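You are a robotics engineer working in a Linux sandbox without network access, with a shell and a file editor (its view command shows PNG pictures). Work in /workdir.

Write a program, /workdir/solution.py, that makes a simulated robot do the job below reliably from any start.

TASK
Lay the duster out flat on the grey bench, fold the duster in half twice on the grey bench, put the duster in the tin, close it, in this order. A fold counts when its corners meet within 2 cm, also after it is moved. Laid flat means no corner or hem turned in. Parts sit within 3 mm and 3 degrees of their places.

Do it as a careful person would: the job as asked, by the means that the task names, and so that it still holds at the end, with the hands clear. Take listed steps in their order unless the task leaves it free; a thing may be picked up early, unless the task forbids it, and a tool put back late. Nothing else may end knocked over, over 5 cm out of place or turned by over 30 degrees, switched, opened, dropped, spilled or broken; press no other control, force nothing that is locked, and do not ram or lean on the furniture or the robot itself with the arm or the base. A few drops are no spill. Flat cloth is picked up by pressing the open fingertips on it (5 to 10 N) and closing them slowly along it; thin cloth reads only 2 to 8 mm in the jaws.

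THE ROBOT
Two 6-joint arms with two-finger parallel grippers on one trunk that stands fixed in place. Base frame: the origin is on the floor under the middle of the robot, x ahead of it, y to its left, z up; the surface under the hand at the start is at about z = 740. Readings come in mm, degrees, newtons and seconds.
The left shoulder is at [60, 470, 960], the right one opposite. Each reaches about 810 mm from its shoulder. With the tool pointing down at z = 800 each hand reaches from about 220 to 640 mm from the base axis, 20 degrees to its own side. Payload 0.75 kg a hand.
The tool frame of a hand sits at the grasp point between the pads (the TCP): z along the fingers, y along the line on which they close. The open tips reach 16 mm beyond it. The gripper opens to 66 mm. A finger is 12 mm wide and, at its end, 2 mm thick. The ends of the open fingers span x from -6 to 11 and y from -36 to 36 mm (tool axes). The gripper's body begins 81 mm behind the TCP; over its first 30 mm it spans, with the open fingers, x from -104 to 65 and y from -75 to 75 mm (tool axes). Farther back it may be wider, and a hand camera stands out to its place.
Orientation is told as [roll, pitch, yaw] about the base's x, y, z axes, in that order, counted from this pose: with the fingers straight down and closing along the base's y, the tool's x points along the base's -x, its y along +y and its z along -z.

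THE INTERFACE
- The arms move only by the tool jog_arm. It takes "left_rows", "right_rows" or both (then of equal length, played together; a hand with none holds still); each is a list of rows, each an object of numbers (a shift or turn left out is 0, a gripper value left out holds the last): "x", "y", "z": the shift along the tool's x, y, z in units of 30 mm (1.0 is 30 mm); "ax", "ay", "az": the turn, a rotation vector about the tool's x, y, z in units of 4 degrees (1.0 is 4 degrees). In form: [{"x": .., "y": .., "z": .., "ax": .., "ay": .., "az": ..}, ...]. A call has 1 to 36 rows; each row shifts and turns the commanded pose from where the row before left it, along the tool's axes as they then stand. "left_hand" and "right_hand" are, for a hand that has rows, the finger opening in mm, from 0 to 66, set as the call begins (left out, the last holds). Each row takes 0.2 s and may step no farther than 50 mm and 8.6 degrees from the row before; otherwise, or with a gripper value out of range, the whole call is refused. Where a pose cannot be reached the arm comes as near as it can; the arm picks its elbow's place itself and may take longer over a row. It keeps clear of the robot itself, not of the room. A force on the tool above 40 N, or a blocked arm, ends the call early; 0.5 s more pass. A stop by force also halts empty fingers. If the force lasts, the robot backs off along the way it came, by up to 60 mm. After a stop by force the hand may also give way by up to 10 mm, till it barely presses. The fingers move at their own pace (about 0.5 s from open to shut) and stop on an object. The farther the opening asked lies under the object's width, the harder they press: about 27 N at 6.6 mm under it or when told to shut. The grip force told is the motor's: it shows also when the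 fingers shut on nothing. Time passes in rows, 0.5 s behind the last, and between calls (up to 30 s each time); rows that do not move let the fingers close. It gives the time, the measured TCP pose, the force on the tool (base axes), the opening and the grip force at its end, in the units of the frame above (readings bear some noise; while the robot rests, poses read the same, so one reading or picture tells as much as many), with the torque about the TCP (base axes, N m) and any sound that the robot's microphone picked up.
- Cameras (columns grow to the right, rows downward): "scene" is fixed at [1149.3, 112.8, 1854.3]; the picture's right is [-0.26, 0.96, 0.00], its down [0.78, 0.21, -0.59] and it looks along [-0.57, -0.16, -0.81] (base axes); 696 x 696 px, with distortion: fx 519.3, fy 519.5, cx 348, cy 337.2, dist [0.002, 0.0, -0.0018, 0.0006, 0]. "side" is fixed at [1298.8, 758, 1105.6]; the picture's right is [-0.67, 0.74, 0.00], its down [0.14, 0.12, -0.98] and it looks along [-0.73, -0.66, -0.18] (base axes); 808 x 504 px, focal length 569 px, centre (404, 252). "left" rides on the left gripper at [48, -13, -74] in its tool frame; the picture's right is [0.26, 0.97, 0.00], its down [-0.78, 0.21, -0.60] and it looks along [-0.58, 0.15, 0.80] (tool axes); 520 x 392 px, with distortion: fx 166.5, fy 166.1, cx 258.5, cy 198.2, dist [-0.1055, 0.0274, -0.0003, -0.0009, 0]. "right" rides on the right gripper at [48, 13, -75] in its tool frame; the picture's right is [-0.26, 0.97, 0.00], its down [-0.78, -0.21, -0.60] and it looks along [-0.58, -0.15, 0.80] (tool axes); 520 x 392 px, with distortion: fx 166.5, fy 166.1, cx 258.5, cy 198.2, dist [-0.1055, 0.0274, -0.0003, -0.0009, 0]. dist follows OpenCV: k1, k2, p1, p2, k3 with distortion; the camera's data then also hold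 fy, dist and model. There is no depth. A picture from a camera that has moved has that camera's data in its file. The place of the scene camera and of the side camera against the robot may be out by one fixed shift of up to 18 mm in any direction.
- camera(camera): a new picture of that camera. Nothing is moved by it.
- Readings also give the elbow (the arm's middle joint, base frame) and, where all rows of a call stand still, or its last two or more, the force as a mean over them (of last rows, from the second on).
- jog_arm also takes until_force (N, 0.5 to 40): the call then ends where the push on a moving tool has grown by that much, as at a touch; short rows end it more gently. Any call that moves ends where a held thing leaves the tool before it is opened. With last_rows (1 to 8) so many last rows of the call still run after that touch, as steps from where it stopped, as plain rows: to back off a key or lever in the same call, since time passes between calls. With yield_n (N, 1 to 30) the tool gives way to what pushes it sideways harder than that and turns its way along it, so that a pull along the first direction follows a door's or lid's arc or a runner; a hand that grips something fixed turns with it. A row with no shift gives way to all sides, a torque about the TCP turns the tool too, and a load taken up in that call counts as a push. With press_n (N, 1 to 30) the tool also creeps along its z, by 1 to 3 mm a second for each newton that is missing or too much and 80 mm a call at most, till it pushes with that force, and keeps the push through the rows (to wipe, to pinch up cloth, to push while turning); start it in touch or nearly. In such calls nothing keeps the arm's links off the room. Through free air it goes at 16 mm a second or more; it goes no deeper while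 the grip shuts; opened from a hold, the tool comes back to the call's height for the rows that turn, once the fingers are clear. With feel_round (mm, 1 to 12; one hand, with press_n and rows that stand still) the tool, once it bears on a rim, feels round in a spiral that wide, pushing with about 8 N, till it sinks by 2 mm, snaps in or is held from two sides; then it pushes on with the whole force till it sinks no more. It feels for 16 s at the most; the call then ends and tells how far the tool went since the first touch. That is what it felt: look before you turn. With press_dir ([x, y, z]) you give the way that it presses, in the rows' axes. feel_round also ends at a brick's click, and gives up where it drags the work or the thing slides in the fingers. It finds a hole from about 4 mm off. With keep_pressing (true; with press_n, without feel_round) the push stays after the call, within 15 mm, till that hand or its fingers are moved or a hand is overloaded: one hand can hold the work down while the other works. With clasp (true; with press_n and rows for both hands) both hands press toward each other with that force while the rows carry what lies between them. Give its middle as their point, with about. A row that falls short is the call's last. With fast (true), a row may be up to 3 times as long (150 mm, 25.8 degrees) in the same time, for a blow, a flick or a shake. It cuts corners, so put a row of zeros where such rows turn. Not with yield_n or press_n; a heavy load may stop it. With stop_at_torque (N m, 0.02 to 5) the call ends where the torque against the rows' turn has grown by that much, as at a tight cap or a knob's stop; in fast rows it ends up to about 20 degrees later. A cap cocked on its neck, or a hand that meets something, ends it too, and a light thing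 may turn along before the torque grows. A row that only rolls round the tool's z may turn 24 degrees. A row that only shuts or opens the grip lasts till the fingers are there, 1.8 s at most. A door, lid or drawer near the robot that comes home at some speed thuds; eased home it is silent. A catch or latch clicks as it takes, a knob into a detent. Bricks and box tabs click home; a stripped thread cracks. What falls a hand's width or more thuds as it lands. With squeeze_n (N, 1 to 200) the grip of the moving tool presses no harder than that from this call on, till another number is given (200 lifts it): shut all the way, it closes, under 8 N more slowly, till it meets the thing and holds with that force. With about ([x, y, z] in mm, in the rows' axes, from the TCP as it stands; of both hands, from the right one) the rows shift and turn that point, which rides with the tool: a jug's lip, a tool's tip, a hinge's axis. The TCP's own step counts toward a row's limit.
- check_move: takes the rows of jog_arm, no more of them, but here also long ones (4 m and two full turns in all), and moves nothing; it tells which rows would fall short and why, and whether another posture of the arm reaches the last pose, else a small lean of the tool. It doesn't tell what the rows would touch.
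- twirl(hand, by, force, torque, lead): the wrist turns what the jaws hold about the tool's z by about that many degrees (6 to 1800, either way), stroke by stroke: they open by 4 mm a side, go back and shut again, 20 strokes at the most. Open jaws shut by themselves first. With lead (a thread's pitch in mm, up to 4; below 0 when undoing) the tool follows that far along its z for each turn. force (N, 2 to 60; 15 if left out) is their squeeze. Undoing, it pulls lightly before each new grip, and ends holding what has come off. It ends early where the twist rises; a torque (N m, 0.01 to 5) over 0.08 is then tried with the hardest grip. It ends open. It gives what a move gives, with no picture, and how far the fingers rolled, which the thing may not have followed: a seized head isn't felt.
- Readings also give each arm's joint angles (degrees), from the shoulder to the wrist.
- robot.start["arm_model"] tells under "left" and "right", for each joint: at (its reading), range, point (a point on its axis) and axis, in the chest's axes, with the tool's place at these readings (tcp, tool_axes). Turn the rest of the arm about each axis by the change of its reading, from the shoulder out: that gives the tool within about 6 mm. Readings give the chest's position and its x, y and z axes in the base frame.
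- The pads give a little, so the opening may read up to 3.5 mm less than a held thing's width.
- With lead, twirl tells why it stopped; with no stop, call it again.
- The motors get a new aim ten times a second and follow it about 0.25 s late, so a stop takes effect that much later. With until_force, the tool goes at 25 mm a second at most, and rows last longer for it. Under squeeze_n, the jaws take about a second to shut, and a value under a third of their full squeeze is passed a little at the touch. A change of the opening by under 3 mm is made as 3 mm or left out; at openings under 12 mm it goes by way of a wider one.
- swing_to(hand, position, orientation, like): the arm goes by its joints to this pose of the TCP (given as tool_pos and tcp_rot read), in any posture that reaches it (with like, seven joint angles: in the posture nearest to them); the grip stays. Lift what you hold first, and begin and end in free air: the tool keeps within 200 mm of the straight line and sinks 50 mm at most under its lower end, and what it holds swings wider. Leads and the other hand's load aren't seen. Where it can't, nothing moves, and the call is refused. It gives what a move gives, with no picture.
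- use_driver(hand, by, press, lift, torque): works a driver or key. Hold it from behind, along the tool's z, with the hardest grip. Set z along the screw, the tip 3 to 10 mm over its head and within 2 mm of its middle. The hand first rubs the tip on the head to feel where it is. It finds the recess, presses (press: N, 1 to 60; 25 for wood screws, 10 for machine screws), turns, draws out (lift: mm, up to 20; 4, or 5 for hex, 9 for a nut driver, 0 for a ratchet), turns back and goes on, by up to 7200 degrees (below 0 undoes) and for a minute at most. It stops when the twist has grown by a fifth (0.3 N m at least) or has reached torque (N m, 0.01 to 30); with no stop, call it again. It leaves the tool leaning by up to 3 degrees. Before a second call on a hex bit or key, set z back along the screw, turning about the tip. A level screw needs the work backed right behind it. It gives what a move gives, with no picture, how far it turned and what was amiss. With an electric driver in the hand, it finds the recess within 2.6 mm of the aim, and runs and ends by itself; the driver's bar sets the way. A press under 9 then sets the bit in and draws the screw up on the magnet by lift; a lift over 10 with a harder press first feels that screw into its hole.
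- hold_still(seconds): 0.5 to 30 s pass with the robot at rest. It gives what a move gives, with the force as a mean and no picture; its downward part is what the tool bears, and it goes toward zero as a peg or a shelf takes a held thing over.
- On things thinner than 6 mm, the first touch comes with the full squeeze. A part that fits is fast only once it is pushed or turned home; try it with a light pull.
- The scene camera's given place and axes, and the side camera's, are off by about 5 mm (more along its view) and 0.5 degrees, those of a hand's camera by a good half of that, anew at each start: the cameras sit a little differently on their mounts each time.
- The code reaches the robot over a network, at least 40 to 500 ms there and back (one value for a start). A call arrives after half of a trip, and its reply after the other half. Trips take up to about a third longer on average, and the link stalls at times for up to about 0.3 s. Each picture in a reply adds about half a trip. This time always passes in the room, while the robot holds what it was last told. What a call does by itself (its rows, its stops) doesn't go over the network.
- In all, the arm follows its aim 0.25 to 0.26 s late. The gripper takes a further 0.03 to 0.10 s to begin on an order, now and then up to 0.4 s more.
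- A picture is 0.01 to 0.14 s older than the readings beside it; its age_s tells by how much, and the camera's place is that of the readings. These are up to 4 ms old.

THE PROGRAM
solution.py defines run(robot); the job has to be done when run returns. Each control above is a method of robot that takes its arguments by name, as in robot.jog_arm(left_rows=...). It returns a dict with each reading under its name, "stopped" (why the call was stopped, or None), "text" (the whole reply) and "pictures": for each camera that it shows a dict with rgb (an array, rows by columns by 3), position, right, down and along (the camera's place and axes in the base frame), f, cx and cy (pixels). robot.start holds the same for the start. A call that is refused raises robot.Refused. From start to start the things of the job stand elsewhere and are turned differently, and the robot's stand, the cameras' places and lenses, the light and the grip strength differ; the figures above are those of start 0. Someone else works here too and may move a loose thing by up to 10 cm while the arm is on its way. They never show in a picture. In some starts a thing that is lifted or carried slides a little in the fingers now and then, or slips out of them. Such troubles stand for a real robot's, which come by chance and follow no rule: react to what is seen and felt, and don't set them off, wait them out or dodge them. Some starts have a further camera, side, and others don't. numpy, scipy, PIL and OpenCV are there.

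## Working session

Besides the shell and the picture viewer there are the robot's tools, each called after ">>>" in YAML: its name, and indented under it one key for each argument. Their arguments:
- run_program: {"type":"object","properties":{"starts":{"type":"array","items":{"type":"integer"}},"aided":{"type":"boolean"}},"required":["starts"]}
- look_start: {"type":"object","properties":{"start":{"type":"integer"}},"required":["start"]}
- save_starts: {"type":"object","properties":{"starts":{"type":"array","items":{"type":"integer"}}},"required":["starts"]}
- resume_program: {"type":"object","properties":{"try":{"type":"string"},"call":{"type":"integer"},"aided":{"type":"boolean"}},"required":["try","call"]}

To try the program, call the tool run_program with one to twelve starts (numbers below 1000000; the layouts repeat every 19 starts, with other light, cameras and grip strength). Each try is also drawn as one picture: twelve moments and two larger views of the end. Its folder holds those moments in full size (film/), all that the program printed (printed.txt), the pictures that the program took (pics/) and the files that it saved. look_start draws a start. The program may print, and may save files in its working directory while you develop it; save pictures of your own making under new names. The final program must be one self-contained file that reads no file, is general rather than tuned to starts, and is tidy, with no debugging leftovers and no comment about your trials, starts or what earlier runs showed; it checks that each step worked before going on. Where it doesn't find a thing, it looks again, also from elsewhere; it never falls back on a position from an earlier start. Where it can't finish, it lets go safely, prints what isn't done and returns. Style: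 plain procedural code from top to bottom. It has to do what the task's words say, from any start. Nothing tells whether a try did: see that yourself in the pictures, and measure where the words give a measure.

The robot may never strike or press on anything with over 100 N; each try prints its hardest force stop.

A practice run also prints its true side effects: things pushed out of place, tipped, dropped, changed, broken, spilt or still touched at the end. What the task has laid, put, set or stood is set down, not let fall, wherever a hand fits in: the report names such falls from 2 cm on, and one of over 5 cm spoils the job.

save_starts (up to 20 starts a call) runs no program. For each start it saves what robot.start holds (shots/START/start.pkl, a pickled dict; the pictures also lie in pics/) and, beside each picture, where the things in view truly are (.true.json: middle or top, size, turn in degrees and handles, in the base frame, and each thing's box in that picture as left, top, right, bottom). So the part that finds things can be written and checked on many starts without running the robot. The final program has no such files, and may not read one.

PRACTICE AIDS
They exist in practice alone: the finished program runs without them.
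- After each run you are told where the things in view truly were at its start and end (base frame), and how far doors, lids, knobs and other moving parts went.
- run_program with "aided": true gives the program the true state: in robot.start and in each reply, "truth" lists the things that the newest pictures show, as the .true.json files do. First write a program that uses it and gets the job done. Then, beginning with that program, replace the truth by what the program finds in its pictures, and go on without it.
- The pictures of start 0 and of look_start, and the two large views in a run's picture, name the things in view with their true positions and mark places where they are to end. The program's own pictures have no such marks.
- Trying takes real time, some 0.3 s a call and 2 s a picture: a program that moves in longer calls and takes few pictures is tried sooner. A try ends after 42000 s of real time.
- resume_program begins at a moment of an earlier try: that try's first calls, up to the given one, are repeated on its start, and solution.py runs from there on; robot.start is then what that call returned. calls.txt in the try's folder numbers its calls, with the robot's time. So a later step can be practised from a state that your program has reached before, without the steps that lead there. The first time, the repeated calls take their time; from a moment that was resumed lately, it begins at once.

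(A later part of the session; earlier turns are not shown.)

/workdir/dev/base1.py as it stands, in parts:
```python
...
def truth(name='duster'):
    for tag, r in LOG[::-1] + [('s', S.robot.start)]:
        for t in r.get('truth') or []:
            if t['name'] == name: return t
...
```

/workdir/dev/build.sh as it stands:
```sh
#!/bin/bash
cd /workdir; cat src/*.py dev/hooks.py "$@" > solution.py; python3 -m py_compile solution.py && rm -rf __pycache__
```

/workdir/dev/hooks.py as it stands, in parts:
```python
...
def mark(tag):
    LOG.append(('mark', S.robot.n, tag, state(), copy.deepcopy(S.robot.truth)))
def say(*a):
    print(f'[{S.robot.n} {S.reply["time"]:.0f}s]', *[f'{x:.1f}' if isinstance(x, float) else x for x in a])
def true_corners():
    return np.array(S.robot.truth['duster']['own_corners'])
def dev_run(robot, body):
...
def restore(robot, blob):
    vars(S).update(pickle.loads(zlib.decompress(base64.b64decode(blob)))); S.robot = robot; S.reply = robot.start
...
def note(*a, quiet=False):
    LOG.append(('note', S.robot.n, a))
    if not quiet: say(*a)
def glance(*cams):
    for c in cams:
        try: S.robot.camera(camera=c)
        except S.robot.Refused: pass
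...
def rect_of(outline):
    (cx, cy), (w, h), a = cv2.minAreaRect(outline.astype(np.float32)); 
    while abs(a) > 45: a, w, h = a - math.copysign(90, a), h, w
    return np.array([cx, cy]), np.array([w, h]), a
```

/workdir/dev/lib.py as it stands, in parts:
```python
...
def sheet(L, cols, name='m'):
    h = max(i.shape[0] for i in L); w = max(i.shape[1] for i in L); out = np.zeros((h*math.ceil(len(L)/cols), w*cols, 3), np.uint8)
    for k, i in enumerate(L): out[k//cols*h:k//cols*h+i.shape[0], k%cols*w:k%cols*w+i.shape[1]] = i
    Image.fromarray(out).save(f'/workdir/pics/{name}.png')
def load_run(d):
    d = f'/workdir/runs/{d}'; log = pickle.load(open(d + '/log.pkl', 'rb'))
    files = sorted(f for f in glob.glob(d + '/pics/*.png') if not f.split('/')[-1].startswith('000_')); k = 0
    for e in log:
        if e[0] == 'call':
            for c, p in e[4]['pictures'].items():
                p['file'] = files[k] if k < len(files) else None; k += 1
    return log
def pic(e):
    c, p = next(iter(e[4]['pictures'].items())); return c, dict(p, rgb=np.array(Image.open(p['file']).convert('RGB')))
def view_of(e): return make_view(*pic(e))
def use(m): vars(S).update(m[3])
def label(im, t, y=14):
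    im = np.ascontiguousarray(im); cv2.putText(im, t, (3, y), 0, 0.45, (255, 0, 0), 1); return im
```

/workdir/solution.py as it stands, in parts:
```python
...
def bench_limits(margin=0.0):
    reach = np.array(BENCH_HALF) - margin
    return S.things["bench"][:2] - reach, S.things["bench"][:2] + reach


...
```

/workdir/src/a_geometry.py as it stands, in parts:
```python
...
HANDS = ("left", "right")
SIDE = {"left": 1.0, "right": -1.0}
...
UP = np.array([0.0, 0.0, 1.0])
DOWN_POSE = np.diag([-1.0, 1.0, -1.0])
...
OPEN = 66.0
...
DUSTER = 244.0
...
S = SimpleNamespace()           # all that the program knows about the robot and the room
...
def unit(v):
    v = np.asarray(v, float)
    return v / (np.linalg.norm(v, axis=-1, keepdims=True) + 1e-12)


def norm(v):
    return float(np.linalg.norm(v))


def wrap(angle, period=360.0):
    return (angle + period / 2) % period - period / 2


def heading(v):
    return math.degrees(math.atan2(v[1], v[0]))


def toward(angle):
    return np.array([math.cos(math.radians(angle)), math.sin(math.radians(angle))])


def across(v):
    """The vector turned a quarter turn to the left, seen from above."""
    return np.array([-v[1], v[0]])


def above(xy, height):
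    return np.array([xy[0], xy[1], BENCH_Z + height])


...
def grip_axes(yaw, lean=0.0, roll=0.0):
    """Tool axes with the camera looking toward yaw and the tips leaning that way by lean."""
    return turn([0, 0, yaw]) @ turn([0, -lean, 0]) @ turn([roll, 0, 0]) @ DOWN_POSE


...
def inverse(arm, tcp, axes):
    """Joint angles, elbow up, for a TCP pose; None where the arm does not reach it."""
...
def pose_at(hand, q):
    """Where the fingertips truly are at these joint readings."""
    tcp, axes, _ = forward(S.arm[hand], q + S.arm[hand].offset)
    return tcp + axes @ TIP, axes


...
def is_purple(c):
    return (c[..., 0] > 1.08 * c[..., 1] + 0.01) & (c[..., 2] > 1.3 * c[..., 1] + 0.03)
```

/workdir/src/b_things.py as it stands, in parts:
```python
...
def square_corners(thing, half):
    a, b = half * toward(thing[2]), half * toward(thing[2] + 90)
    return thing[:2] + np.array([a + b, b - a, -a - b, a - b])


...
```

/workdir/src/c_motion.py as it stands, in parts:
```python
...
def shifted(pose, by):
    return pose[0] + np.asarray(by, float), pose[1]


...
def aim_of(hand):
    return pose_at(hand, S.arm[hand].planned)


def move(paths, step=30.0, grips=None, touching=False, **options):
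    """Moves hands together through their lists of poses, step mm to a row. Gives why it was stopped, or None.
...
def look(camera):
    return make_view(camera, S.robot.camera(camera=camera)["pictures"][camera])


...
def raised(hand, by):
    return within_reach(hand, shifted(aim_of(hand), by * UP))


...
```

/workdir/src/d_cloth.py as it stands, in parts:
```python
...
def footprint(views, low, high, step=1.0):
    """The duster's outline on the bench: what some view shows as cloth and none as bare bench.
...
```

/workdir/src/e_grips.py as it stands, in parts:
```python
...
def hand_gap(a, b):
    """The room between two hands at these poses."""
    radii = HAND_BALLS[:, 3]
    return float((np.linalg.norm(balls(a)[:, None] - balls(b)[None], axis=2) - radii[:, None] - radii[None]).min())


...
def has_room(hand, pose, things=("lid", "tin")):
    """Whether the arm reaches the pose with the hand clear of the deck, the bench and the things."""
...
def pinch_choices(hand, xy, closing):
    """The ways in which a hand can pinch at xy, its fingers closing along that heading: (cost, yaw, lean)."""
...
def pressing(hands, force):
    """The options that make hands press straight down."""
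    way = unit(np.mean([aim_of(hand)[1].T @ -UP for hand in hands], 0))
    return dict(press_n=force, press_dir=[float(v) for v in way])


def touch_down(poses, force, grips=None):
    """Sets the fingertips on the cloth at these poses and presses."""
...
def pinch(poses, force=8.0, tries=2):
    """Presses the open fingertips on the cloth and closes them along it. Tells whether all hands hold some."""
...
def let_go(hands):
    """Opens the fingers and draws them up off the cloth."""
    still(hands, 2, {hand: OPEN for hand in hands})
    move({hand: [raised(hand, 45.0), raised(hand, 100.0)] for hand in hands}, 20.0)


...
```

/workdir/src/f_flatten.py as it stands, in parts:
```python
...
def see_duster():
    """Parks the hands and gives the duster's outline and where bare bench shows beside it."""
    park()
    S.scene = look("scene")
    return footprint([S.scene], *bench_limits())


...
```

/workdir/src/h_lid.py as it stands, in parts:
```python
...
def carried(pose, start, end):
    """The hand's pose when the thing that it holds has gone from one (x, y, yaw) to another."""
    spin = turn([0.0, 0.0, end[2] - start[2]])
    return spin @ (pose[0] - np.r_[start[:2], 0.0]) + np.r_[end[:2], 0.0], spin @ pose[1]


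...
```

View /workdir/pics/m1.png

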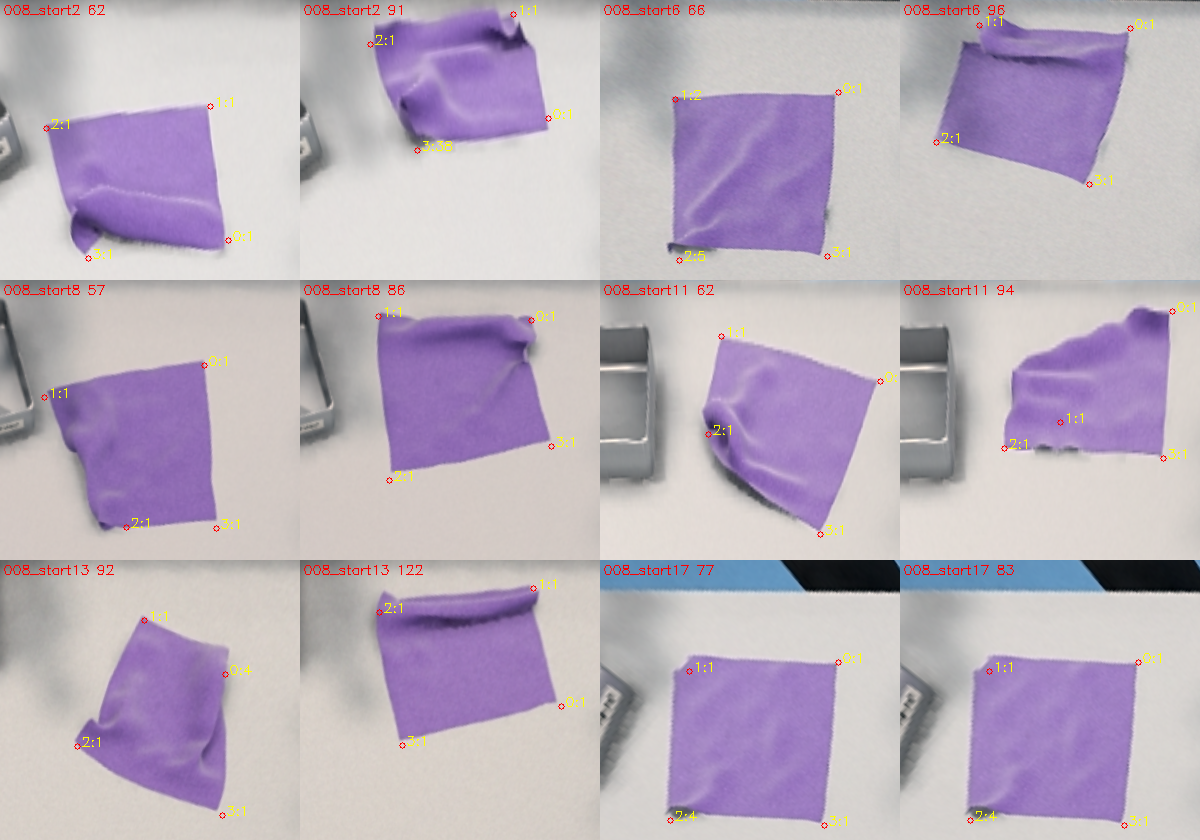

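View /workdir/pics/m.png

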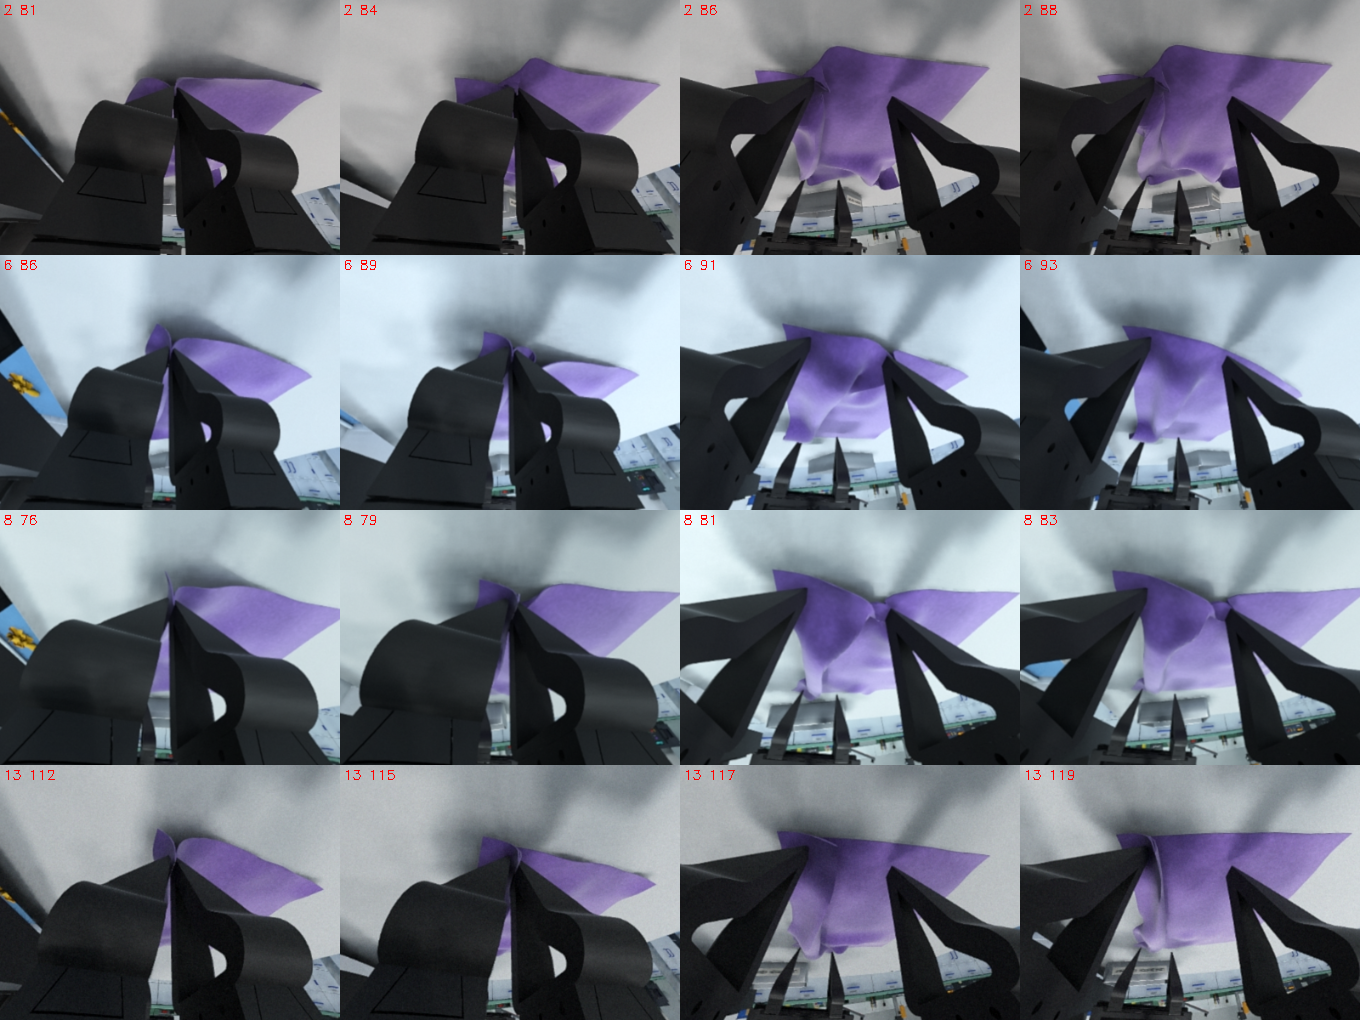

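```bash
cd /workdir; cat >> dev/lib.py <<'E'
def P(x,h):
    ax=Rotation.from_euler("xyz",x[4][h+"_tcp_rot"],degrees=True).as_matrix()@DOWN_POSE
    return pose_at(h,inverse(S.arm[h],np.array(x[4][h+'_tool_pos']),ax))
def trace(run,a,b,hands=HANDS):
    log=load_run(run); use([e for e in log if e[0]=='mark'][0])
    for e in log:
        if e[0]=='call' and a<=e[1]<=b:
            if e[2]=='camera':
                d=[t for t in e[4].get('truth') or [] if t['name']=='duster']
                print(e[1],'cam',e[3]['camera'],np.array(d[0]['own_corners']).astype(int).tolist() if d else '')
            else:
                print(e[1],f"{e[4]['time']:.0f}s",*[f"{h[0]} {P(e,h)[0]-[0,0,740]} yaw{heading(-P(e,h)[1][:,0]):.0f} z{P(e,h)[1][:2,2]*57} F{e[4][h+'_wrist_force'][2]:.0f} g{e[4][h+'_finger_gap']}" for h in hands], e[4]['stopped'] or '', [l for l in e[4]['text'].split('\n') if ':' not in l or 'row' in l] or '')
E
python3 - <<'E'
exec(open('dev/lib.py').read())
trace('008_start8',74,86); trace('008_start13',110,122); trace('008_start17',65,77)
E
```

```text
74 116s l [437.7 105.9 249.3] yaw-90 z[ -0.7 -10.9] F1 g2.2 r [ 436.7 -107.2  251.1] yaw-90 z[-0.2 10.7] F1 g2.2  
75 123s l [332.2 101.8  29.3] yaw-90 z[-0.2 -9.6] F-3 g2.2 r [ 336.4 -100.6   28. ] yaw-90 z[-0. 10.] F-3 g2.2  
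76 cam left [[332, 117, 749], [336, -114, 746], [525, -121, 741], [519, 126, 741]]
77 125s l [357.8 100.3   9.6] yaw-90 z[  0.7 -10.7] F2 g2.2 r [ 352.  -101.7    6.8] yaw-90 z[ 0.2 10.4] F2 g2.2  
78 127s l [359.6  99.5   3.5] yaw-92 z[  7.8 -10.9] F4 g2.2 r [357.  -98.3   3.7] yaw-89 z[ 7.6 10.7] F1 g2.2  
79 cam left [[346, 116, 740], [345, -114, 741], [537, -106, 741], [505, 137, 741]]
80 128s l [361.8  98.2   5.3] yaw-92 z[  8.2 -11.2] F6 g55.5 r [360.2 -96.2   6.3] yaw-89 z[ 8.2 11.3] F5 g55.8  
81 cam left [[322, 115, 740], [320, -106, 741], [539, -110, 741], [512, 136, 741]]
82 131s l [294.4 101.9   5.5] yaw-91 z[  8.6 -12.1] F8 g55.2 r [292.5 -99.7   6.2] yaw-89 z[ 8.6 12. ] F8 g55.5  
83 cam left [[254, 116, 740], [253, -110, 741], [498, -96, 741], [447, 146, 741]]
84 133s l [281.4 110.2  52.5] yaw-92 z[  7.1 -10.3] F-2 g55.8 r [ 278.2 -107.    51.2] yaw-88 z[ 6.9 10.1] F-2 g56.1  
85 138s l [298.4 331.7 259.6] yaw-29 z[ 0.  -0.4] F-2 g55.8 r [ 300.1 -334.2  261.2] yaw29 z[0.1 0.1] F-2 g56.1  
86 cam scene [[251, 117, 741], [245, -112, 741], [490, -96, 741], [440, 147, 741]]
110 155s l [435.8 110.1 245.9] yaw-90 z[ -1.  -10.4] F0 g2.2 r [ 437.8 -111.2  251.1] yaw-89 z[-0.2 10.6] F1 g2.2  
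111 162s l [333.  106.4  32.5] yaw-91 z[ -0.1 -10. ] F-2 g2.2 r [ 334.9 -105.8   31.8] yaw-90 z[ 0.2 10.2] F-3 g1.9  
112 cam left [[513, 112, 751], [327, 126, 754], [359, -112, 741], [494, -129, 741]]
113 164s l [351.2 105.1   7.2] yaw-90 z[  0.3 -10.4] F2 g2.2 r [ 350.6 -105.1    8.2] yaw-90 z[ 0.2 10.3] F2 g1.9  
114 166s l [355.9 102.7   3.6] yaw-91 z[  7.6 -10.7] F4 g1.9 r [ 355.3 -102.3    2.8] yaw-89 z[ 7.4 10.7] F0 g2.2  
115 cam left [[506, 120, 750], [342, 124, 741], [365, -110, 740], [497, -123, 741]]
116 168s l [359.4 100.7   6.9] yaw-91 z[  8.1 -11.4] F8 g55.8 r [ 357.9 -100.5    5.4] yaw-89 z[ 8.  11.2] F6 g55.2  
117 cam left [[486, 137, 741], [319, 118, 741], [343, -108, 740], [502, -108, 741]]
118 170s l [290.8 105.5   7.5] yaw-91 z[  8.6 -11.8] F7 g55.8 r [ 291.9 -103.4    5.8] yaw-90 z[ 8.4 12.2] F9 g54.9  
119 cam left [[413, 163, 741], [250, 121, 741], [277, -112, 740], [474, -76, 741]]
120 172s l [280.2 111.1  54.3] yaw-91 z[  7.  -10.1] F-3 g56.4 r [ 279.8 -111.4   52.5] yaw-89 z[ 7.  10.3] F-2 g55.5  
121 177s l [297.9 332.1 259.6] yaw-30 z[ 0.1 -0.2] F-2 g56.4 r [ 298.1 -331.4  261.6] yaw30 z[-0.2 -0.2] F-2 g55.5  
122 cam scene [[409, 162, 741], [233, 120, 741], [268, -111, 741], [468, -77, 741]]
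65 85s l [293.8  93.6 251.5] yaw-91 z[  0.2 -20.1] F0 g2.0 r [295.4 -93.1 249.6] yaw-89 z[-0.2 10.3] F1 g1.9  
66 92s l [482.7  86.4  30.5] yaw-90 z[  0.1 -19.7] F1 g2.0 r [483.4 -85.9  28.6] yaw-90 z[-0.4 10. ] F0 g1.9  
67 cam left [[316, 154, 741], [285, -67, 741], [502, -105, 751], [493, 100, 752]]
68 93s l [468.7  88.5   5.9] yaw-90 z[ -0.  -19.5] F1 g2.0 r [468.4 -89.4   3.6] yaw-90 z[-0.3 10. ] F-1 g1.9  
69 95s l [469.8  85.4   3.2] yaw-88 z[ -6.4 -19.8] F7 g1.9 r [469.1 -85.1   0.4] yaw-91 z[-6.6 10.4] F5 g1.9  
70 cam left [[309, 153, 741], [282, -69, 741], [480, -111, 757], [491, 98, 740]]
71 97s l [469.3  81.3   6.1] yaw-87 z[ -6.5 -20.5] F9 g55.3 r [469.4 -81.4   3.2] yaw-91 z[-6.6 10.8] F6 g55.0  
72 cam left [[301, 143, 741], [297, -82, 741], [508, -106, 758], [517, 94, 740]]
73 99s l [540.4  87.3   6.1] yaw-88 z[ -6.6 -20. ] F6 g55.6 r [530.4 -97.1   2.6] yaw-86 z[-6.9  9.6] F4 g55.2  
74 cam left [[343, 128, 741], [357, -96, 741], [569, -121, 758], [588, 102, 740]]
75 100s l [542.3  98.   49.8] yaw-87 z[ -7.4 -19.2] F-2 g56.2 r [ 531.7 -105.9   50.5] yaw-87 z[-7.8  8.8] F-2 g55.4  
76 105s l [298.8 332.6 263.7] yaw-30 z[ 1.3 -0.6] F0 g56.2 r [ 300.6 -335.1  262. ] yaw31 z[1.2 1.1] F1 g55.4  
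77 cam scene [[343, 128, 741], [357, -96, 741], [581, -124, 744], [588, 107, 741]]
```

```bash
cd /workdir; cat > dev/resume.py <<'E'
# usage: resume.py run:call ... > dev/blobs.py
exec(open('/workdir/dev/lib.py').read())
import base64, zlib
print('BLOBS = {')
for a in sys.argv[1:]:
    run, n = a.split(':'); n = int(n); log = load_run(run)
    m = [e for e in log if e[0] == 'mark' and e[1] == n][-1]; t = [e for e in log if e[0] == 'call' and e[1] == n][0][4]['time']
    print(f' {t}: ({n}, {a!r}, {base64.b64encode(zlib.compress(pickle.dumps(m[3]))).decode()!r}),')
print('}')
print('''def resumed(robot):
    t = robot.start['time']; k = min(BLOBS, key=lambda x: abs(x - t)); n, name, blob = BLOBS[k]
    restore(robot, blob); robot.n = n; print('resumed', name); mark('cal'); return name''')
E
cat >> src/d_cloth.py <<'E'


def tips_of(outline):
    """The four points of the outline that span the largest quadrilateral, anticlockwise."""
    hull = cv2.convexHull(outline.astype(np.float32))[:, 0].astype(float)
    hull = hull[np.argsort([heading(point - hull.mean(0)) for point in hull])]
    best = 0.0, None
    for i, first in enumerate(hull):
        for j in range(i + 2, len(hull)):
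            sides = (hull - first) @ across(hull[j] - first)
            if np.ptp(sides) > best[0]:
                best = np.ptp(sides), [i, sides.argmin(), j, sides.argmax()]
    return hull[best[1]]


def square_through(tips):
    """(x, y, yaw) of the square that fits four points best; its corners are in the points' order."""
    middle = tips.mean(0)
    spokes = sum(complex(*(tip - middle)) * (-1j) ** k for k, tip in enumerate(tips))
    return np.r_[middle, math.degrees(np.angle(spokes)) - 45.0]
E
cat >> src/f_flatten.py <<'E'


def touch_pose(hand, places):
    """Tool axes with which the shut fingertips reach all these places on the bench."""
    out = heading(np.mean(places, 0) - S.arm[hand].points[1][:2])
    for lean in (0.0, 12.0, -12.0, 24.0, -24.0, 34.0):
        for yaw in (out, out + 40 * SIDE[hand], out - 40 * SIDE[hand]):
            axes = grip_axes(yaw, lean)
            if all(has_room(hand, (above(place, rise), axes)) for place in places for rise in (0.0, 60.0)):
                return axes
    return None


def pull_apart(tips, goals):
    """Presses a fingertip inside each of two opposite corners and slides the corners to their goals."""
    order = np.argsort(-tips[:, 1])
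    poses, shifts = {}, {}
    for hand, i in zip(HANDS, order):
        place, shifts[hand] = tips[i] + 20.0 * unit(tips[1 - i] - tips[i]), np.r_[goals[i] - tips[i], 0.0]
        axes = touch_pose(hand, [place, place + shifts[hand][:2]])
        if axes is None:
            return False
        poses[hand] = above(place, 0.0), axes
    move({hand: shifted(pose, 60 * UP) for hand, pose in poses.items()}, 40.0, {hand: 0.0 for hand in HANDS})
    touch_down(poses, 4.0)
    glance(*HANDS)
    move({hand: shifted(aim_of(hand), shifts[hand]) for hand in HANDS}, 6.0, touching=True, **pressing(HANDS, 4.0))
    glance("left")
    move({hand: raised(hand, 60.0) for hand in HANDS}, 15.0)
    return True


def smooth(outline):
    """Draws the duster's corners out to those of a square, one diagonal after the other."""
    tips = tips_of(outline)
    square = square_through(tips)
    square[0] = max(square[0], 365.0)
    goals = square_corners(square, DUSTER / 2)
    first = int(norm(tips[1] - tips[3]) < norm(tips[0] - tips[2]))
    note("smooth", norm(tips[0] - tips[2]), norm(tips[1] - tips[3]), (goals - tips)[first::2].ravel())
    return pull_apart(tips[first::2], goals[first::2])
E
cat > src/g_fold.py <<'E'


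# ---------------------------------------------------------------- folding

def fold_path(pose, middle, way, goal):
    """A hand's poses from the pinch on the fold line, whose middle is at (x, y, heading of the lay), to the goal."""
    path = []
    for share, advance, height in ((0.0, 0.0, 50.0), (0.3, -20.0, 95.0), (1.0, -135.0, 112.0), (1.0, -105.0, 100.0), (1.0, -20.0, 30.0),
                                   (1.0, 0.0, 8.0)):
        place = middle + share * (goal - middle)
        place[:2] += advance * toward(place[2])
        path.append(shifted(carried(pose, middle, place), height * UP))
    return path
E
cat > dev/e5.py <<'E'
INSET = 18.0
def see(tag='SEE'):
    outline, seen = see_duster(); mark('see'); c, size, a = rect_of(outline); C = true_corners()
    say(tag, str(S.robot.truth['duster']['lies_open']), size, 'sides', np.linalg.norm(C - np.roll(C, 1, 0), axis=1).round(), 'diag', np.linalg.norm(C[:2] - C[2:], axis=1).round(), 'top', S.robot.truth['duster']['top_z'])
    return outline
def fold(points, closing, goal, mid):
    best = None
    opts = {h: sorted(pinch_choices(h, p, closing)) for h, p in points.items()}
    for h in opts:
        good = []
        for cost, yaw, lean in opts[h]:
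            pose = above(points[h], 0), grip_axes(yaw, lean)
            if all(has_room(h, p) for p in fold_path(pose, mid, 0, goal)): good.append((cost, pose))
        opts[h] = good
    if len(opts) == 2:
        c, a, b = min(((ca + cb, a, b) for ca, a in opts['left'] for cb, b in opts['right'] if hand_gap(a, b) > 16), key=lambda t: t[0]); return dict(left=a, right=b)
    return {h: o[0][1] for h, o in opts.items()}
def do_fold(poses, mid, goal):
    hands = list(poses)
    if not pinch(poses, 9.0): let_go(hands); return False
    paths = {h: fold_path(poses[h], mid, 0, goal) for h in hands}
    move({h: p[:1] for h, p in paths.items()}, 12.0); glance('side', hands[0]); say('up50', true_corners().ravel())
    move({h: p[1:3] for h, p in paths.items()}, 14.0); glance('side', 'scene'); say('hang', true_corners().ravel())
    move({h: p[3:] for h, p in paths.items()}, 14.0); glance('side', hands[0]); say('down', true_corners().ravel())
    let_go(hands); return True
def folds():
    sq = square_through(tips_of(see())); a = wrap(sq[2], 90); c = sq[:2]
    mid = np.r_[c, a + 180]; goal = np.array([300., 0., 180.])
    poses = fold({h: c + SIDE[h] * toward(a + 90) * 106 for h in HANDS}, a, goal, mid)
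    move({h: shifted(poses[h], 110 * UP) for h in HANDS}, 40.0, {h: OPEN for h in HANDS})
    for h in HANDS:
        o = footprint([look(h)], c - 200, c + 200)[0]; d = square_through(tips_of(o))[:2] - c; say(h, d); poses[h] = shifted(poses[h], np.r_[np.clip(d, -10, 10), 0])
    if not do_fold(poses, mid, goal): return
    c, size, a = rect_of(see('F1')); say(true_corners().ravel()); h = 'left'
    mid = np.r_[c, a + 90]; goal = np.array([c[0], 90., 90.])
    poses = fold({h: c}, a + 90, goal, mid)
    move({h: shifted(poses[h], 130 * UP)}, 40.0, {h: OPEN}); d = rect_of(footprint([look(h)], c - 200, c + 200)[0])[0] - c; say(h, d); poses[h] = shifted(poses[h], np.r_[np.clip(d, -10, 10), 0])
    do_fold(poses, mid, goal); see('F2'); say(true_corners().ravel())
def body(robot):
    name = resumed(robot)
    if 'start17' in name: return folds()
    for i in range(3): smooth(see())
    see()
def run(robot): dev_run(robot, body)
E
python3 dev/resume.py 008_start17:77 008_start13:122 008_start8:86 > dev/blobs.py; dev/build.sh dev/blobs.py dev/e5.py
```

```text
Traceback (most recent call last):
  File "/workdir/dev/resume.py", line 7, in <module>
    m = [e for e in log if e[0] == 'mark' and e[1] == n][-1]; t = [e for e in log if e[0] == 'call' and e[1] == n][0][4]['time']
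                                                                  ~~~~~~~~~~~~~~~~~~~~~~~~~~~~~~~~~~~~~~~~~~~~~~~~~~~~~~^^^^^^^^
KeyError: 'time'
  File "solution.py", line 1196
    BLOBS = {
            ^
SyntaxError: '{' was never closed
```

>>> resume_program:
  try: "008_start17"
  call: 77
  aided: true

```text
start 17: the program crashed; ended at 105 s after 0 calls; force stops 0; side effects: none; picture: runs/009_start17/film.png
truly, at the start (base frame, mm): duster middle [425.0, 25.0, 755.0], its own corners [[331.0, 84.0, 743.0], [420.0, 42.0, 741.0], [519.0, -79.0, 741.0], [515.0, 62.0, 741.0]], 35% lying open; grey bench top [580.0, 60.0, 740.0], turned -90.0 degrees; box top [430.0, -285.0, 744.0], turned 156.0 degrees; tin middle [430.0, -285.0, 762.0], turned 156.0 degrees; blue lid middle [524.0, 327.0, 757.0], turned -71.0 degrees
truly, at the end (base frame, mm): duster middle [461.0, -1.0, 741.0], its own corners [[343.0, 128.0, 741.0], [357.0, -96.0, 741.0], [581.0, -124.0, 744.0], [588.0, 107.0, 741.0]], 100% lying open; grey bench top [580.0, 60.0, 740.0], turned -90.0 degrees; box top [430.0, -285.0, 744.0], turned 156.0 degrees; tin middle [430.0, -285.0, 762.0], turned 156.0 degrees; blue lid middle [478.0, 427.0, 757.0], turned -71.0 degrees
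Traceback (most recent call last):
  File "solution.py", line 1196
    BLOBS = {
            ^
SyntaxError: '{' was never closed
```

>>> resume_program:
  try: "008_start13"
  call: 122
  aided: true

```text
start 13: the program crashed; ended at 177 s after 0 calls; force stops 0; side effects: none; picture: runs/010_start13/film.png
truly, at the start (base frame, mm): duster middle [273.0, -1.0, 755.0], its own corners [[196.0, 92.0, 754.0], [280.0, 30.0, 741.0], [334.0, -120.0, 741.0], [377.0, 8.0, 741.0]], 39% lying open; grey bench top [480.0, 10.0, 740.0], turned -90.0 degrees; box top [281.0, -322.0, 744.0], turned -177.0 degrees; tin middle [281.0, -322.0, 762.0], turned -177.0 degrees; blue lid middle [282.0, 264.0, 757.0], turned -85.0 degrees
truly, at the end (base frame, mm): duster middle [333.0, 18.0, 743.0], its own corners [[409.0, 162.0, 741.0], [233.0, 120.0, 741.0], [268.0, -111.0, 741.0], [468.0, -77.0, 741.0]], 82% lying open; grey bench top [480.0, 10.0, 740.0], turned -90.0 degrees; box top [281.0, -322.0, 744.0], turned -177.0 degrees; tin middle [281.0, -322.0, 762.0], turned -177.0 degrees; blue lid middle [277.0, 424.0, 757.0], turned -85.0 degrees
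Traceback (most recent call last):
  File "solution.py", line 1196
    BLOBS = {
            ^
SyntaxError: '{' was never closed
```

```bash
cd /workdir; ls src dev runs | head -80; python3 - <<'E'
import pickle
log=pickle.load(open('/workdir/runs/008_start17/log.pkl','rb'))
e=[e for e in log if e[0]=='call' and e[1]==77][0]
print({k:(v if k!='truth' else '...') for k,v in e[4].items()})
E
cat dev/resume.py; cat src/g_fold.py; tail -5 dev/e5.py
```

```text
dev:
base0.py
base1.py
blobs.py
build.sh
cal.pkl
cal0.py
cal1.py
cal2.pkl
cal2.py
cal2full.pkl
e1.py
e2.py
e3.py
e4.py
e5.py
geo0.py
hooks.py
lib.py
mont.py
resume.py
sees.py
t1.py
t10.py
t11.py
t12.py
t13.py
t14.py
t15.py
t16.py
t17.py
t2.py
t3.py
t4.py
t5.py
t6.py
t7.py
t8.py
t9.py

runs:
002_start0
003_start3
004_start0
004_start14
004_start3
004_start8
005_start1
005_start12
005_start13
005_start16
005_start3
005_start5
005_start6
005_start7
006_start11
006_start13
006_start17
006_start2
006_start3
006_start6
006_start7
006_start8
007_start11
007_start13
007_start17
007_start2
007_start3
007_start6
007_start7
007_start8
008_start0
008_start1
008_start11
008_start12
008_start13
008_start16
008_start17
008_start2
008_start5
{'stopped': None, 'text': 'taken', 'taken': '', 'truth': '...', 'pictures': {'scene': {'position': array([1142.5,  822.9, 1542.1]), 'right': array([-0.7451,  0.667 ,  0.    ]), 'down': array([ 0.3926,  0.4385, -0.8084]), 'along': array([-0.5392, -0.6023, -0.5886]), 'f': 541.0, 'cx': 348.0, 'cy': 337.2, 'fy': 541.2, 'dist': array([ 0.002 ,  0.    , -0.0018,  0.0006,  0.    ]), 'model': 'radial', 'age_s': 0.088}}}
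# usage: resume.py run:call ... > dev/blobs.py
exec(open('/workdir/dev/lib.py').read())
import base64, zlib
print('BLOBS = {')
for a in sys.argv[1:]:
    run, n = a.split(':'); n = int(n); log = load_run(run)
    m = [e for e in log if e[0] == 'mark' and e[1] == n][-1]; t = [e for e in log if e[0] == 'call' and e[1] == n][0][4]['time']
    print(f' {t}: ({n}, {a!r}, {base64.b64encode(zlib.compress(pickle.dumps(m[3]))).decode()!r}),')
print('}')
print('''def resumed(robot):
    t = robot.start['time']; k = min(BLOBS, key=lambda x: abs(x - t)); n, name, blob = BLOBS[k]
    restore(robot, blob); robot.n = n; print('resumed', name); mark('cal'); return name''')


# ---------------------------------------------------------------- folding

def fold_path(pose, middle, way, goal):
    """A hand's poses from the pinch on the fold line, whose middle is at (x, y, heading of the lay), to the goal."""
    path = []
    for share, advance, height in ((0.0, 0.0, 50.0), (0.3, -20.0, 95.0), (1.0, -135.0, 112.0), (1.0, -105.0, 100.0), (1.0, -20.0, 30.0),
                                   (1.0, 0.0, 8.0)):
        place = middle + share * (goal - middle)
        place[:2] += advance * toward(place[2])
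        path.append(shifted(carried(pose, middle, place), height * UP))
    return path
    name = resumed(robot)
    if 'start17' in name: return folds()
    for i in range(3): smooth(see())
    see()
def run(robot): dev_run(robot, body)
```

```bash
cd /workdir; cat > dev/resume.py <<'E'
# usage: resume.py run:call ... > dev/blobs.py
exec(open('/workdir/dev/lib.py').read())
import base64, zlib
print('BLOBS = [')
for a in sys.argv[1:]:
    run, n = a.split(':'); n = int(n); log = load_run(run)
    m = [e for e in log if e[0] == 'mark' and e[1] == n][-1]; t = [e for e in log if e[0] == 'call' and e[1] <= n and 'time' in e[4]][-1][4]['time']
    key = m[4]['duster']['own_corners'] if m[4] and 'duster' in m[4] else None
    print(f' ({key}, {t}, {n}, {a!r}, {base64.b64encode(zlib.compress(pickle.dumps(m[3]))).decode()!r}),')
print(']')
print('''def resumed(robot):
    D = robot.truth.get('duster')
    key, t, n, name, blob = min(BLOBS, key=lambda b: norm(np.array(b[0]) - D['own_corners'])) if D and len(BLOBS) > 1 else BLOBS[0]
    restore(robot, blob); robot.n = n; S.reply = {'time': t}; print('resumed', name); mark('cal'); return name''')
E
cat > dev/build.sh <<'E'
#!/bin/bash
cd /workdir; cat src/*.py dev/hooks.py "$@" > solution.py; python3 -m py_compile solution.py && rm -rf __pycache__ && echo BUILD OK
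E
python3 dev/resume.py 008_start17:77 008_start13:122 008_start8:86 > dev/blobs.py; dev/build.sh dev/blobs.py dev/e5.py
python3 - <<'E'
exec(open('dev/lib.py').read())
exec(open('dev/e5.py').read())
for run,n in (('008_start17',77),('008_start13',122)):
    log=load_run(run); use([e for e in log if e[0]=='mark' and e[1]==n][-1]); v=view_of([e for e in log if e[0]=='call' and e[1]==n][0])
    o,seen=footprint([v],*bench_limits()); t=tips_of(o); sq=square_through(t); print(t.ravel(),sq,square_corners(sq,122).ravel())
    a=wrap(sq[2],90); c=sq[:2]; mid=np.r_[c,a+180]; goal=np.array([300.,0,180])
    if n==77:
        p=fold({h: c + SIDE[h] * toward(a + 90) * 106 for h in HANDS}, a, goal, mid); print({h:(heading(-x[1][:,0]),x[1][:,2]) for h,x in p.items()})
        p=fold({'left':np.array([360.,0])},90,np.array([360,90.,90]),np.array([360,0.,90])); print(p)
    else:
        print([touch_pose(h,[x]) is not None for h in HANDS for x in t])
E
```

```text
BUILD OK
[ 338.1  -91.6  553.3 -124.1  580.7   99.5  349.5  120.2] [ 455.4    1.  -186. ] [ 321.4 -107.7  564.1 -133.   589.4  109.7  346.7  135. ]
{'left': (-95.9527321935081, array([ 0.,  0., -1.])), 'right': (84.0472678064919, array([ 0. ,  0.2, -1. ]))}
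{'left': (array([360.,   0., 740.]), array([[-1. ,  0. ,  0.2],
       [ 0. ,  1. ,  0. ],
       [-0.2,  0. , -1. ]]))}
[ 242.8 -105.4  456.6  -78.4  400.3  149.7  240.5  124.6] [ 335.1   22.6 -172.4] [ 230.2 -114.4  472.1  -82.2  439.9  159.6  198.   127.5]
[True, True, True, True, True, True, False, True]
```

>>> resume_program:
  try: "008_start17"
  call: 77
  aided: true

```text
start 17: the program ran to its end; ended at 167 s after 52 calls; force stops 0; side effects: none; picture: runs/011_start17/film.png
truly, at the start (base frame, mm): duster middle [425.0, 25.0, 755.0], its own corners [[331.0, 84.0, 743.0], [420.0, 42.0, 741.0], [519.0, -79.0, 741.0], [515.0, 62.0, 741.0]], 35% lying open; grey bench top [580.0, 60.0, 740.0], turned -90.0 degrees; box top [430.0, -285.0, 744.0], turned 156.0 degrees; tin middle [430.0, -285.0, 762.0], turned 156.0 degrees; blue lid middle [524.0, 327.0, 757.0], turned -71.0 degrees
truly, at the end (base frame, mm): duster middle [347.0, 50.0, 751.0], its own corners [[403.0, 24.0, 741.0], [335.0, -11.0, 770.0], [394.0, 3.0, 763.0], [344.0, 21.0, 741.0]], 22% lying open; grey bench top [580.0, 60.0, 740.0], turned -90.0 degrees; box top [430.0, -285.0, 744.0], turned 156.0 degrees; tin middle [430.0, -285.0, 762.0], turned 156.0 degrees; blue lid middle [478.0, 427.0, 757.0], turned -71.0 degrees
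resumed 008_start17:77
[78 105s] SEE 1.0 [234.4 237.4] sides [246. 224. 226. 231.] diag [347. 308.] top 754.0
[80 109s] left [ 8.8 -7. ]
[81 109s] right [12.8 -9.2]
[92 123s] pinch [('l', 2.3, 3.1), ('r', 1.9, 2.9)]
[95 125s] up50 [ 378.  122.  741.  395. -102.  741.  530. -123.  741.  538.  113.  741.]
[98 127s] hang [ 404.  106.  741.  451. -125.  764.  446. -119.  755.  452.  118.  772.]
[101 131s] down [ 398.  108.  741.  407. -130.  752.  416. -118.  745.  391.  117.  748.]
[105 137s] F1 0.51 [128.5 252.4] sides [ 11. 239.  17. 235.] diag [227. 247.] top 761.0
[105 137s] [ 398.  108.  741.  408. -130.  753.  417. -118.  745.  393.  116.  747.]
[107 140s] left [ 1.3 -1. ]
[116 153s] pinch [('l', 2.3, 16.4)]
[119 154s] up50 [409. 113. 741. 377. -87. 755. 398. -69. 741. 377.  91. 743.]
[122 157s] hang [404.  29. 741. 352. -73. 755. 401. -66. 782. 348.  -9. 744.]
[125 161s] down [401.  27. 741. 337.   2. 776. 396.  20. 759. 346.  20. 741.]
[129 167s] F2 0.22 [128.5 131.6] sides [59. 82. 61. 58.] diag [32. 44.] top 777.0
[129 167s] [403.  24. 741. 335. -11. 770. 394.   3. 763. 344.  21. 741.]
wall 483
```

>>> resume_program:
  try: "008_start13"
  call: 122
  aided: true

```text
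start 13: the program ran to its end; ended at 226 s after 39 calls; force stops 0; side effects: none; picture: runs/012_start13/film.png
truly, at the start (base frame, mm): duster middle [273.0, -1.0, 755.0], its own corners [[196.0, 92.0, 754.0], [280.0, 30.0, 741.0], [334.0, -120.0, 741.0], [377.0, 8.0, 741.0]], 39% lying open; grey bench top [480.0, 10.0, 740.0], turned -90.0 degrees; box top [281.0, -322.0, 744.0], turned -177.0 degrees; tin middle [281.0, -322.0, 762.0], turned -177.0 degrees; blue lid middle [282.0, 264.0, 757.0], turned -85.0 degrees
truly, at the end (base frame, mm): duster middle [373.0, 14.0, 741.0], its own corners [[459.0, 166.0, 741.0], [220.0, 98.0, 743.0], [287.0, -139.0, 741.0], [525.0, -72.0, 741.0]], 100% lying open; grey bench top [480.0, 10.0, 740.0], turned -90.0 degrees; box top [281.0, -322.0, 744.0], turned -177.0 degrees; tin middle [281.0, -322.0, 762.0], turned -177.0 degrees; blue lid middle [277.0, 424.0, 757.0], turned -85.0 degrees
resumed 008_start13:122
[123 177s] SEE 0.82 [216.8 245.3] sides [246. 181. 234. 203.] diag [307. 307.] top 762.0
[123 177s] smooth 299.8 296.5 [ 45.6  -3.8 -12.6   2.6]
[136 194s] SEE 0.87 [233.4 234.8] sides [237. 198. 232. 236.] diag [307. 331.] top 758.0
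[136 194s] smooth 285.8 317.5 [ -2.2 -21.4  39.4  23.8]
[149 210s] SEE 1.0 [244.  239.9] sides [245. 246. 245. 245.] diag [350. 343.] top 747.0
[149 210s] smooth 335.1 332.8 [ 8.  -3.2 -1.8  4.3]
[161 226s] SEE 1.0 [243.9 241.4] sides [247. 248. 246. 247.] diag [350. 349.] top 744.0
wall 370
```

```bash
cd /workdir; cat > dev/strip.py <<'E'
# usage: strip.py cols run first last  -> all pictures taken, cropped round the duster
exec(open('/workdir/dev/lib.py').read())
cols=int(sys.argv[1]); L=[]; W=1400//cols
for spec in sys.argv[2:]:
    run,a,b=spec.split(':')[:3]; only=spec.split(':')[3:]; log=load_run(run); use([e for e in log if e[0]=='mark'][0])
    for e in log:
        if e[0]=='call' and e[2]=='camera' and int(a)<=e[1]<=int(b) and (not only or e[3]['camera'] in only):
            c,p=pic(e); rgb=p['rgb']; m=is_purple(cv2.blur(rgb,(3,3)).astype(np.float32)/180); m=cv2.morphologyEx(m.astype(np.uint8),cv2.MORPH_OPEN,np.ones((3,3)))
            n,lab,stt,cen=cv2.connectedComponentsWithStats(m)
            if c in HANDS or n<2: crop=rgb[40:,30:-30]
            else:
                k=1+stt[1:,4].argmax(); x,y=stt[k,0]+stt[k,2]//2,stt[k,1]+stt[k,3]//2; r=int(max(55,stt[k,2]*0.62,stt[k,3]*0.8)); crop=rgb[max(0,y-r*3//4):y+r*3//4,max(0,x-r):x+r]
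            L.append(label(cv2.resize(crop,(W,W*3//4),interpolation=cv2.INTER_CUBIC),f'{run[-7:]} {e[1]} {c}'))
sheet(L,cols)
E
python3 dev/strip.py 4 011_start17:78:129
```

```text
(no output)
```

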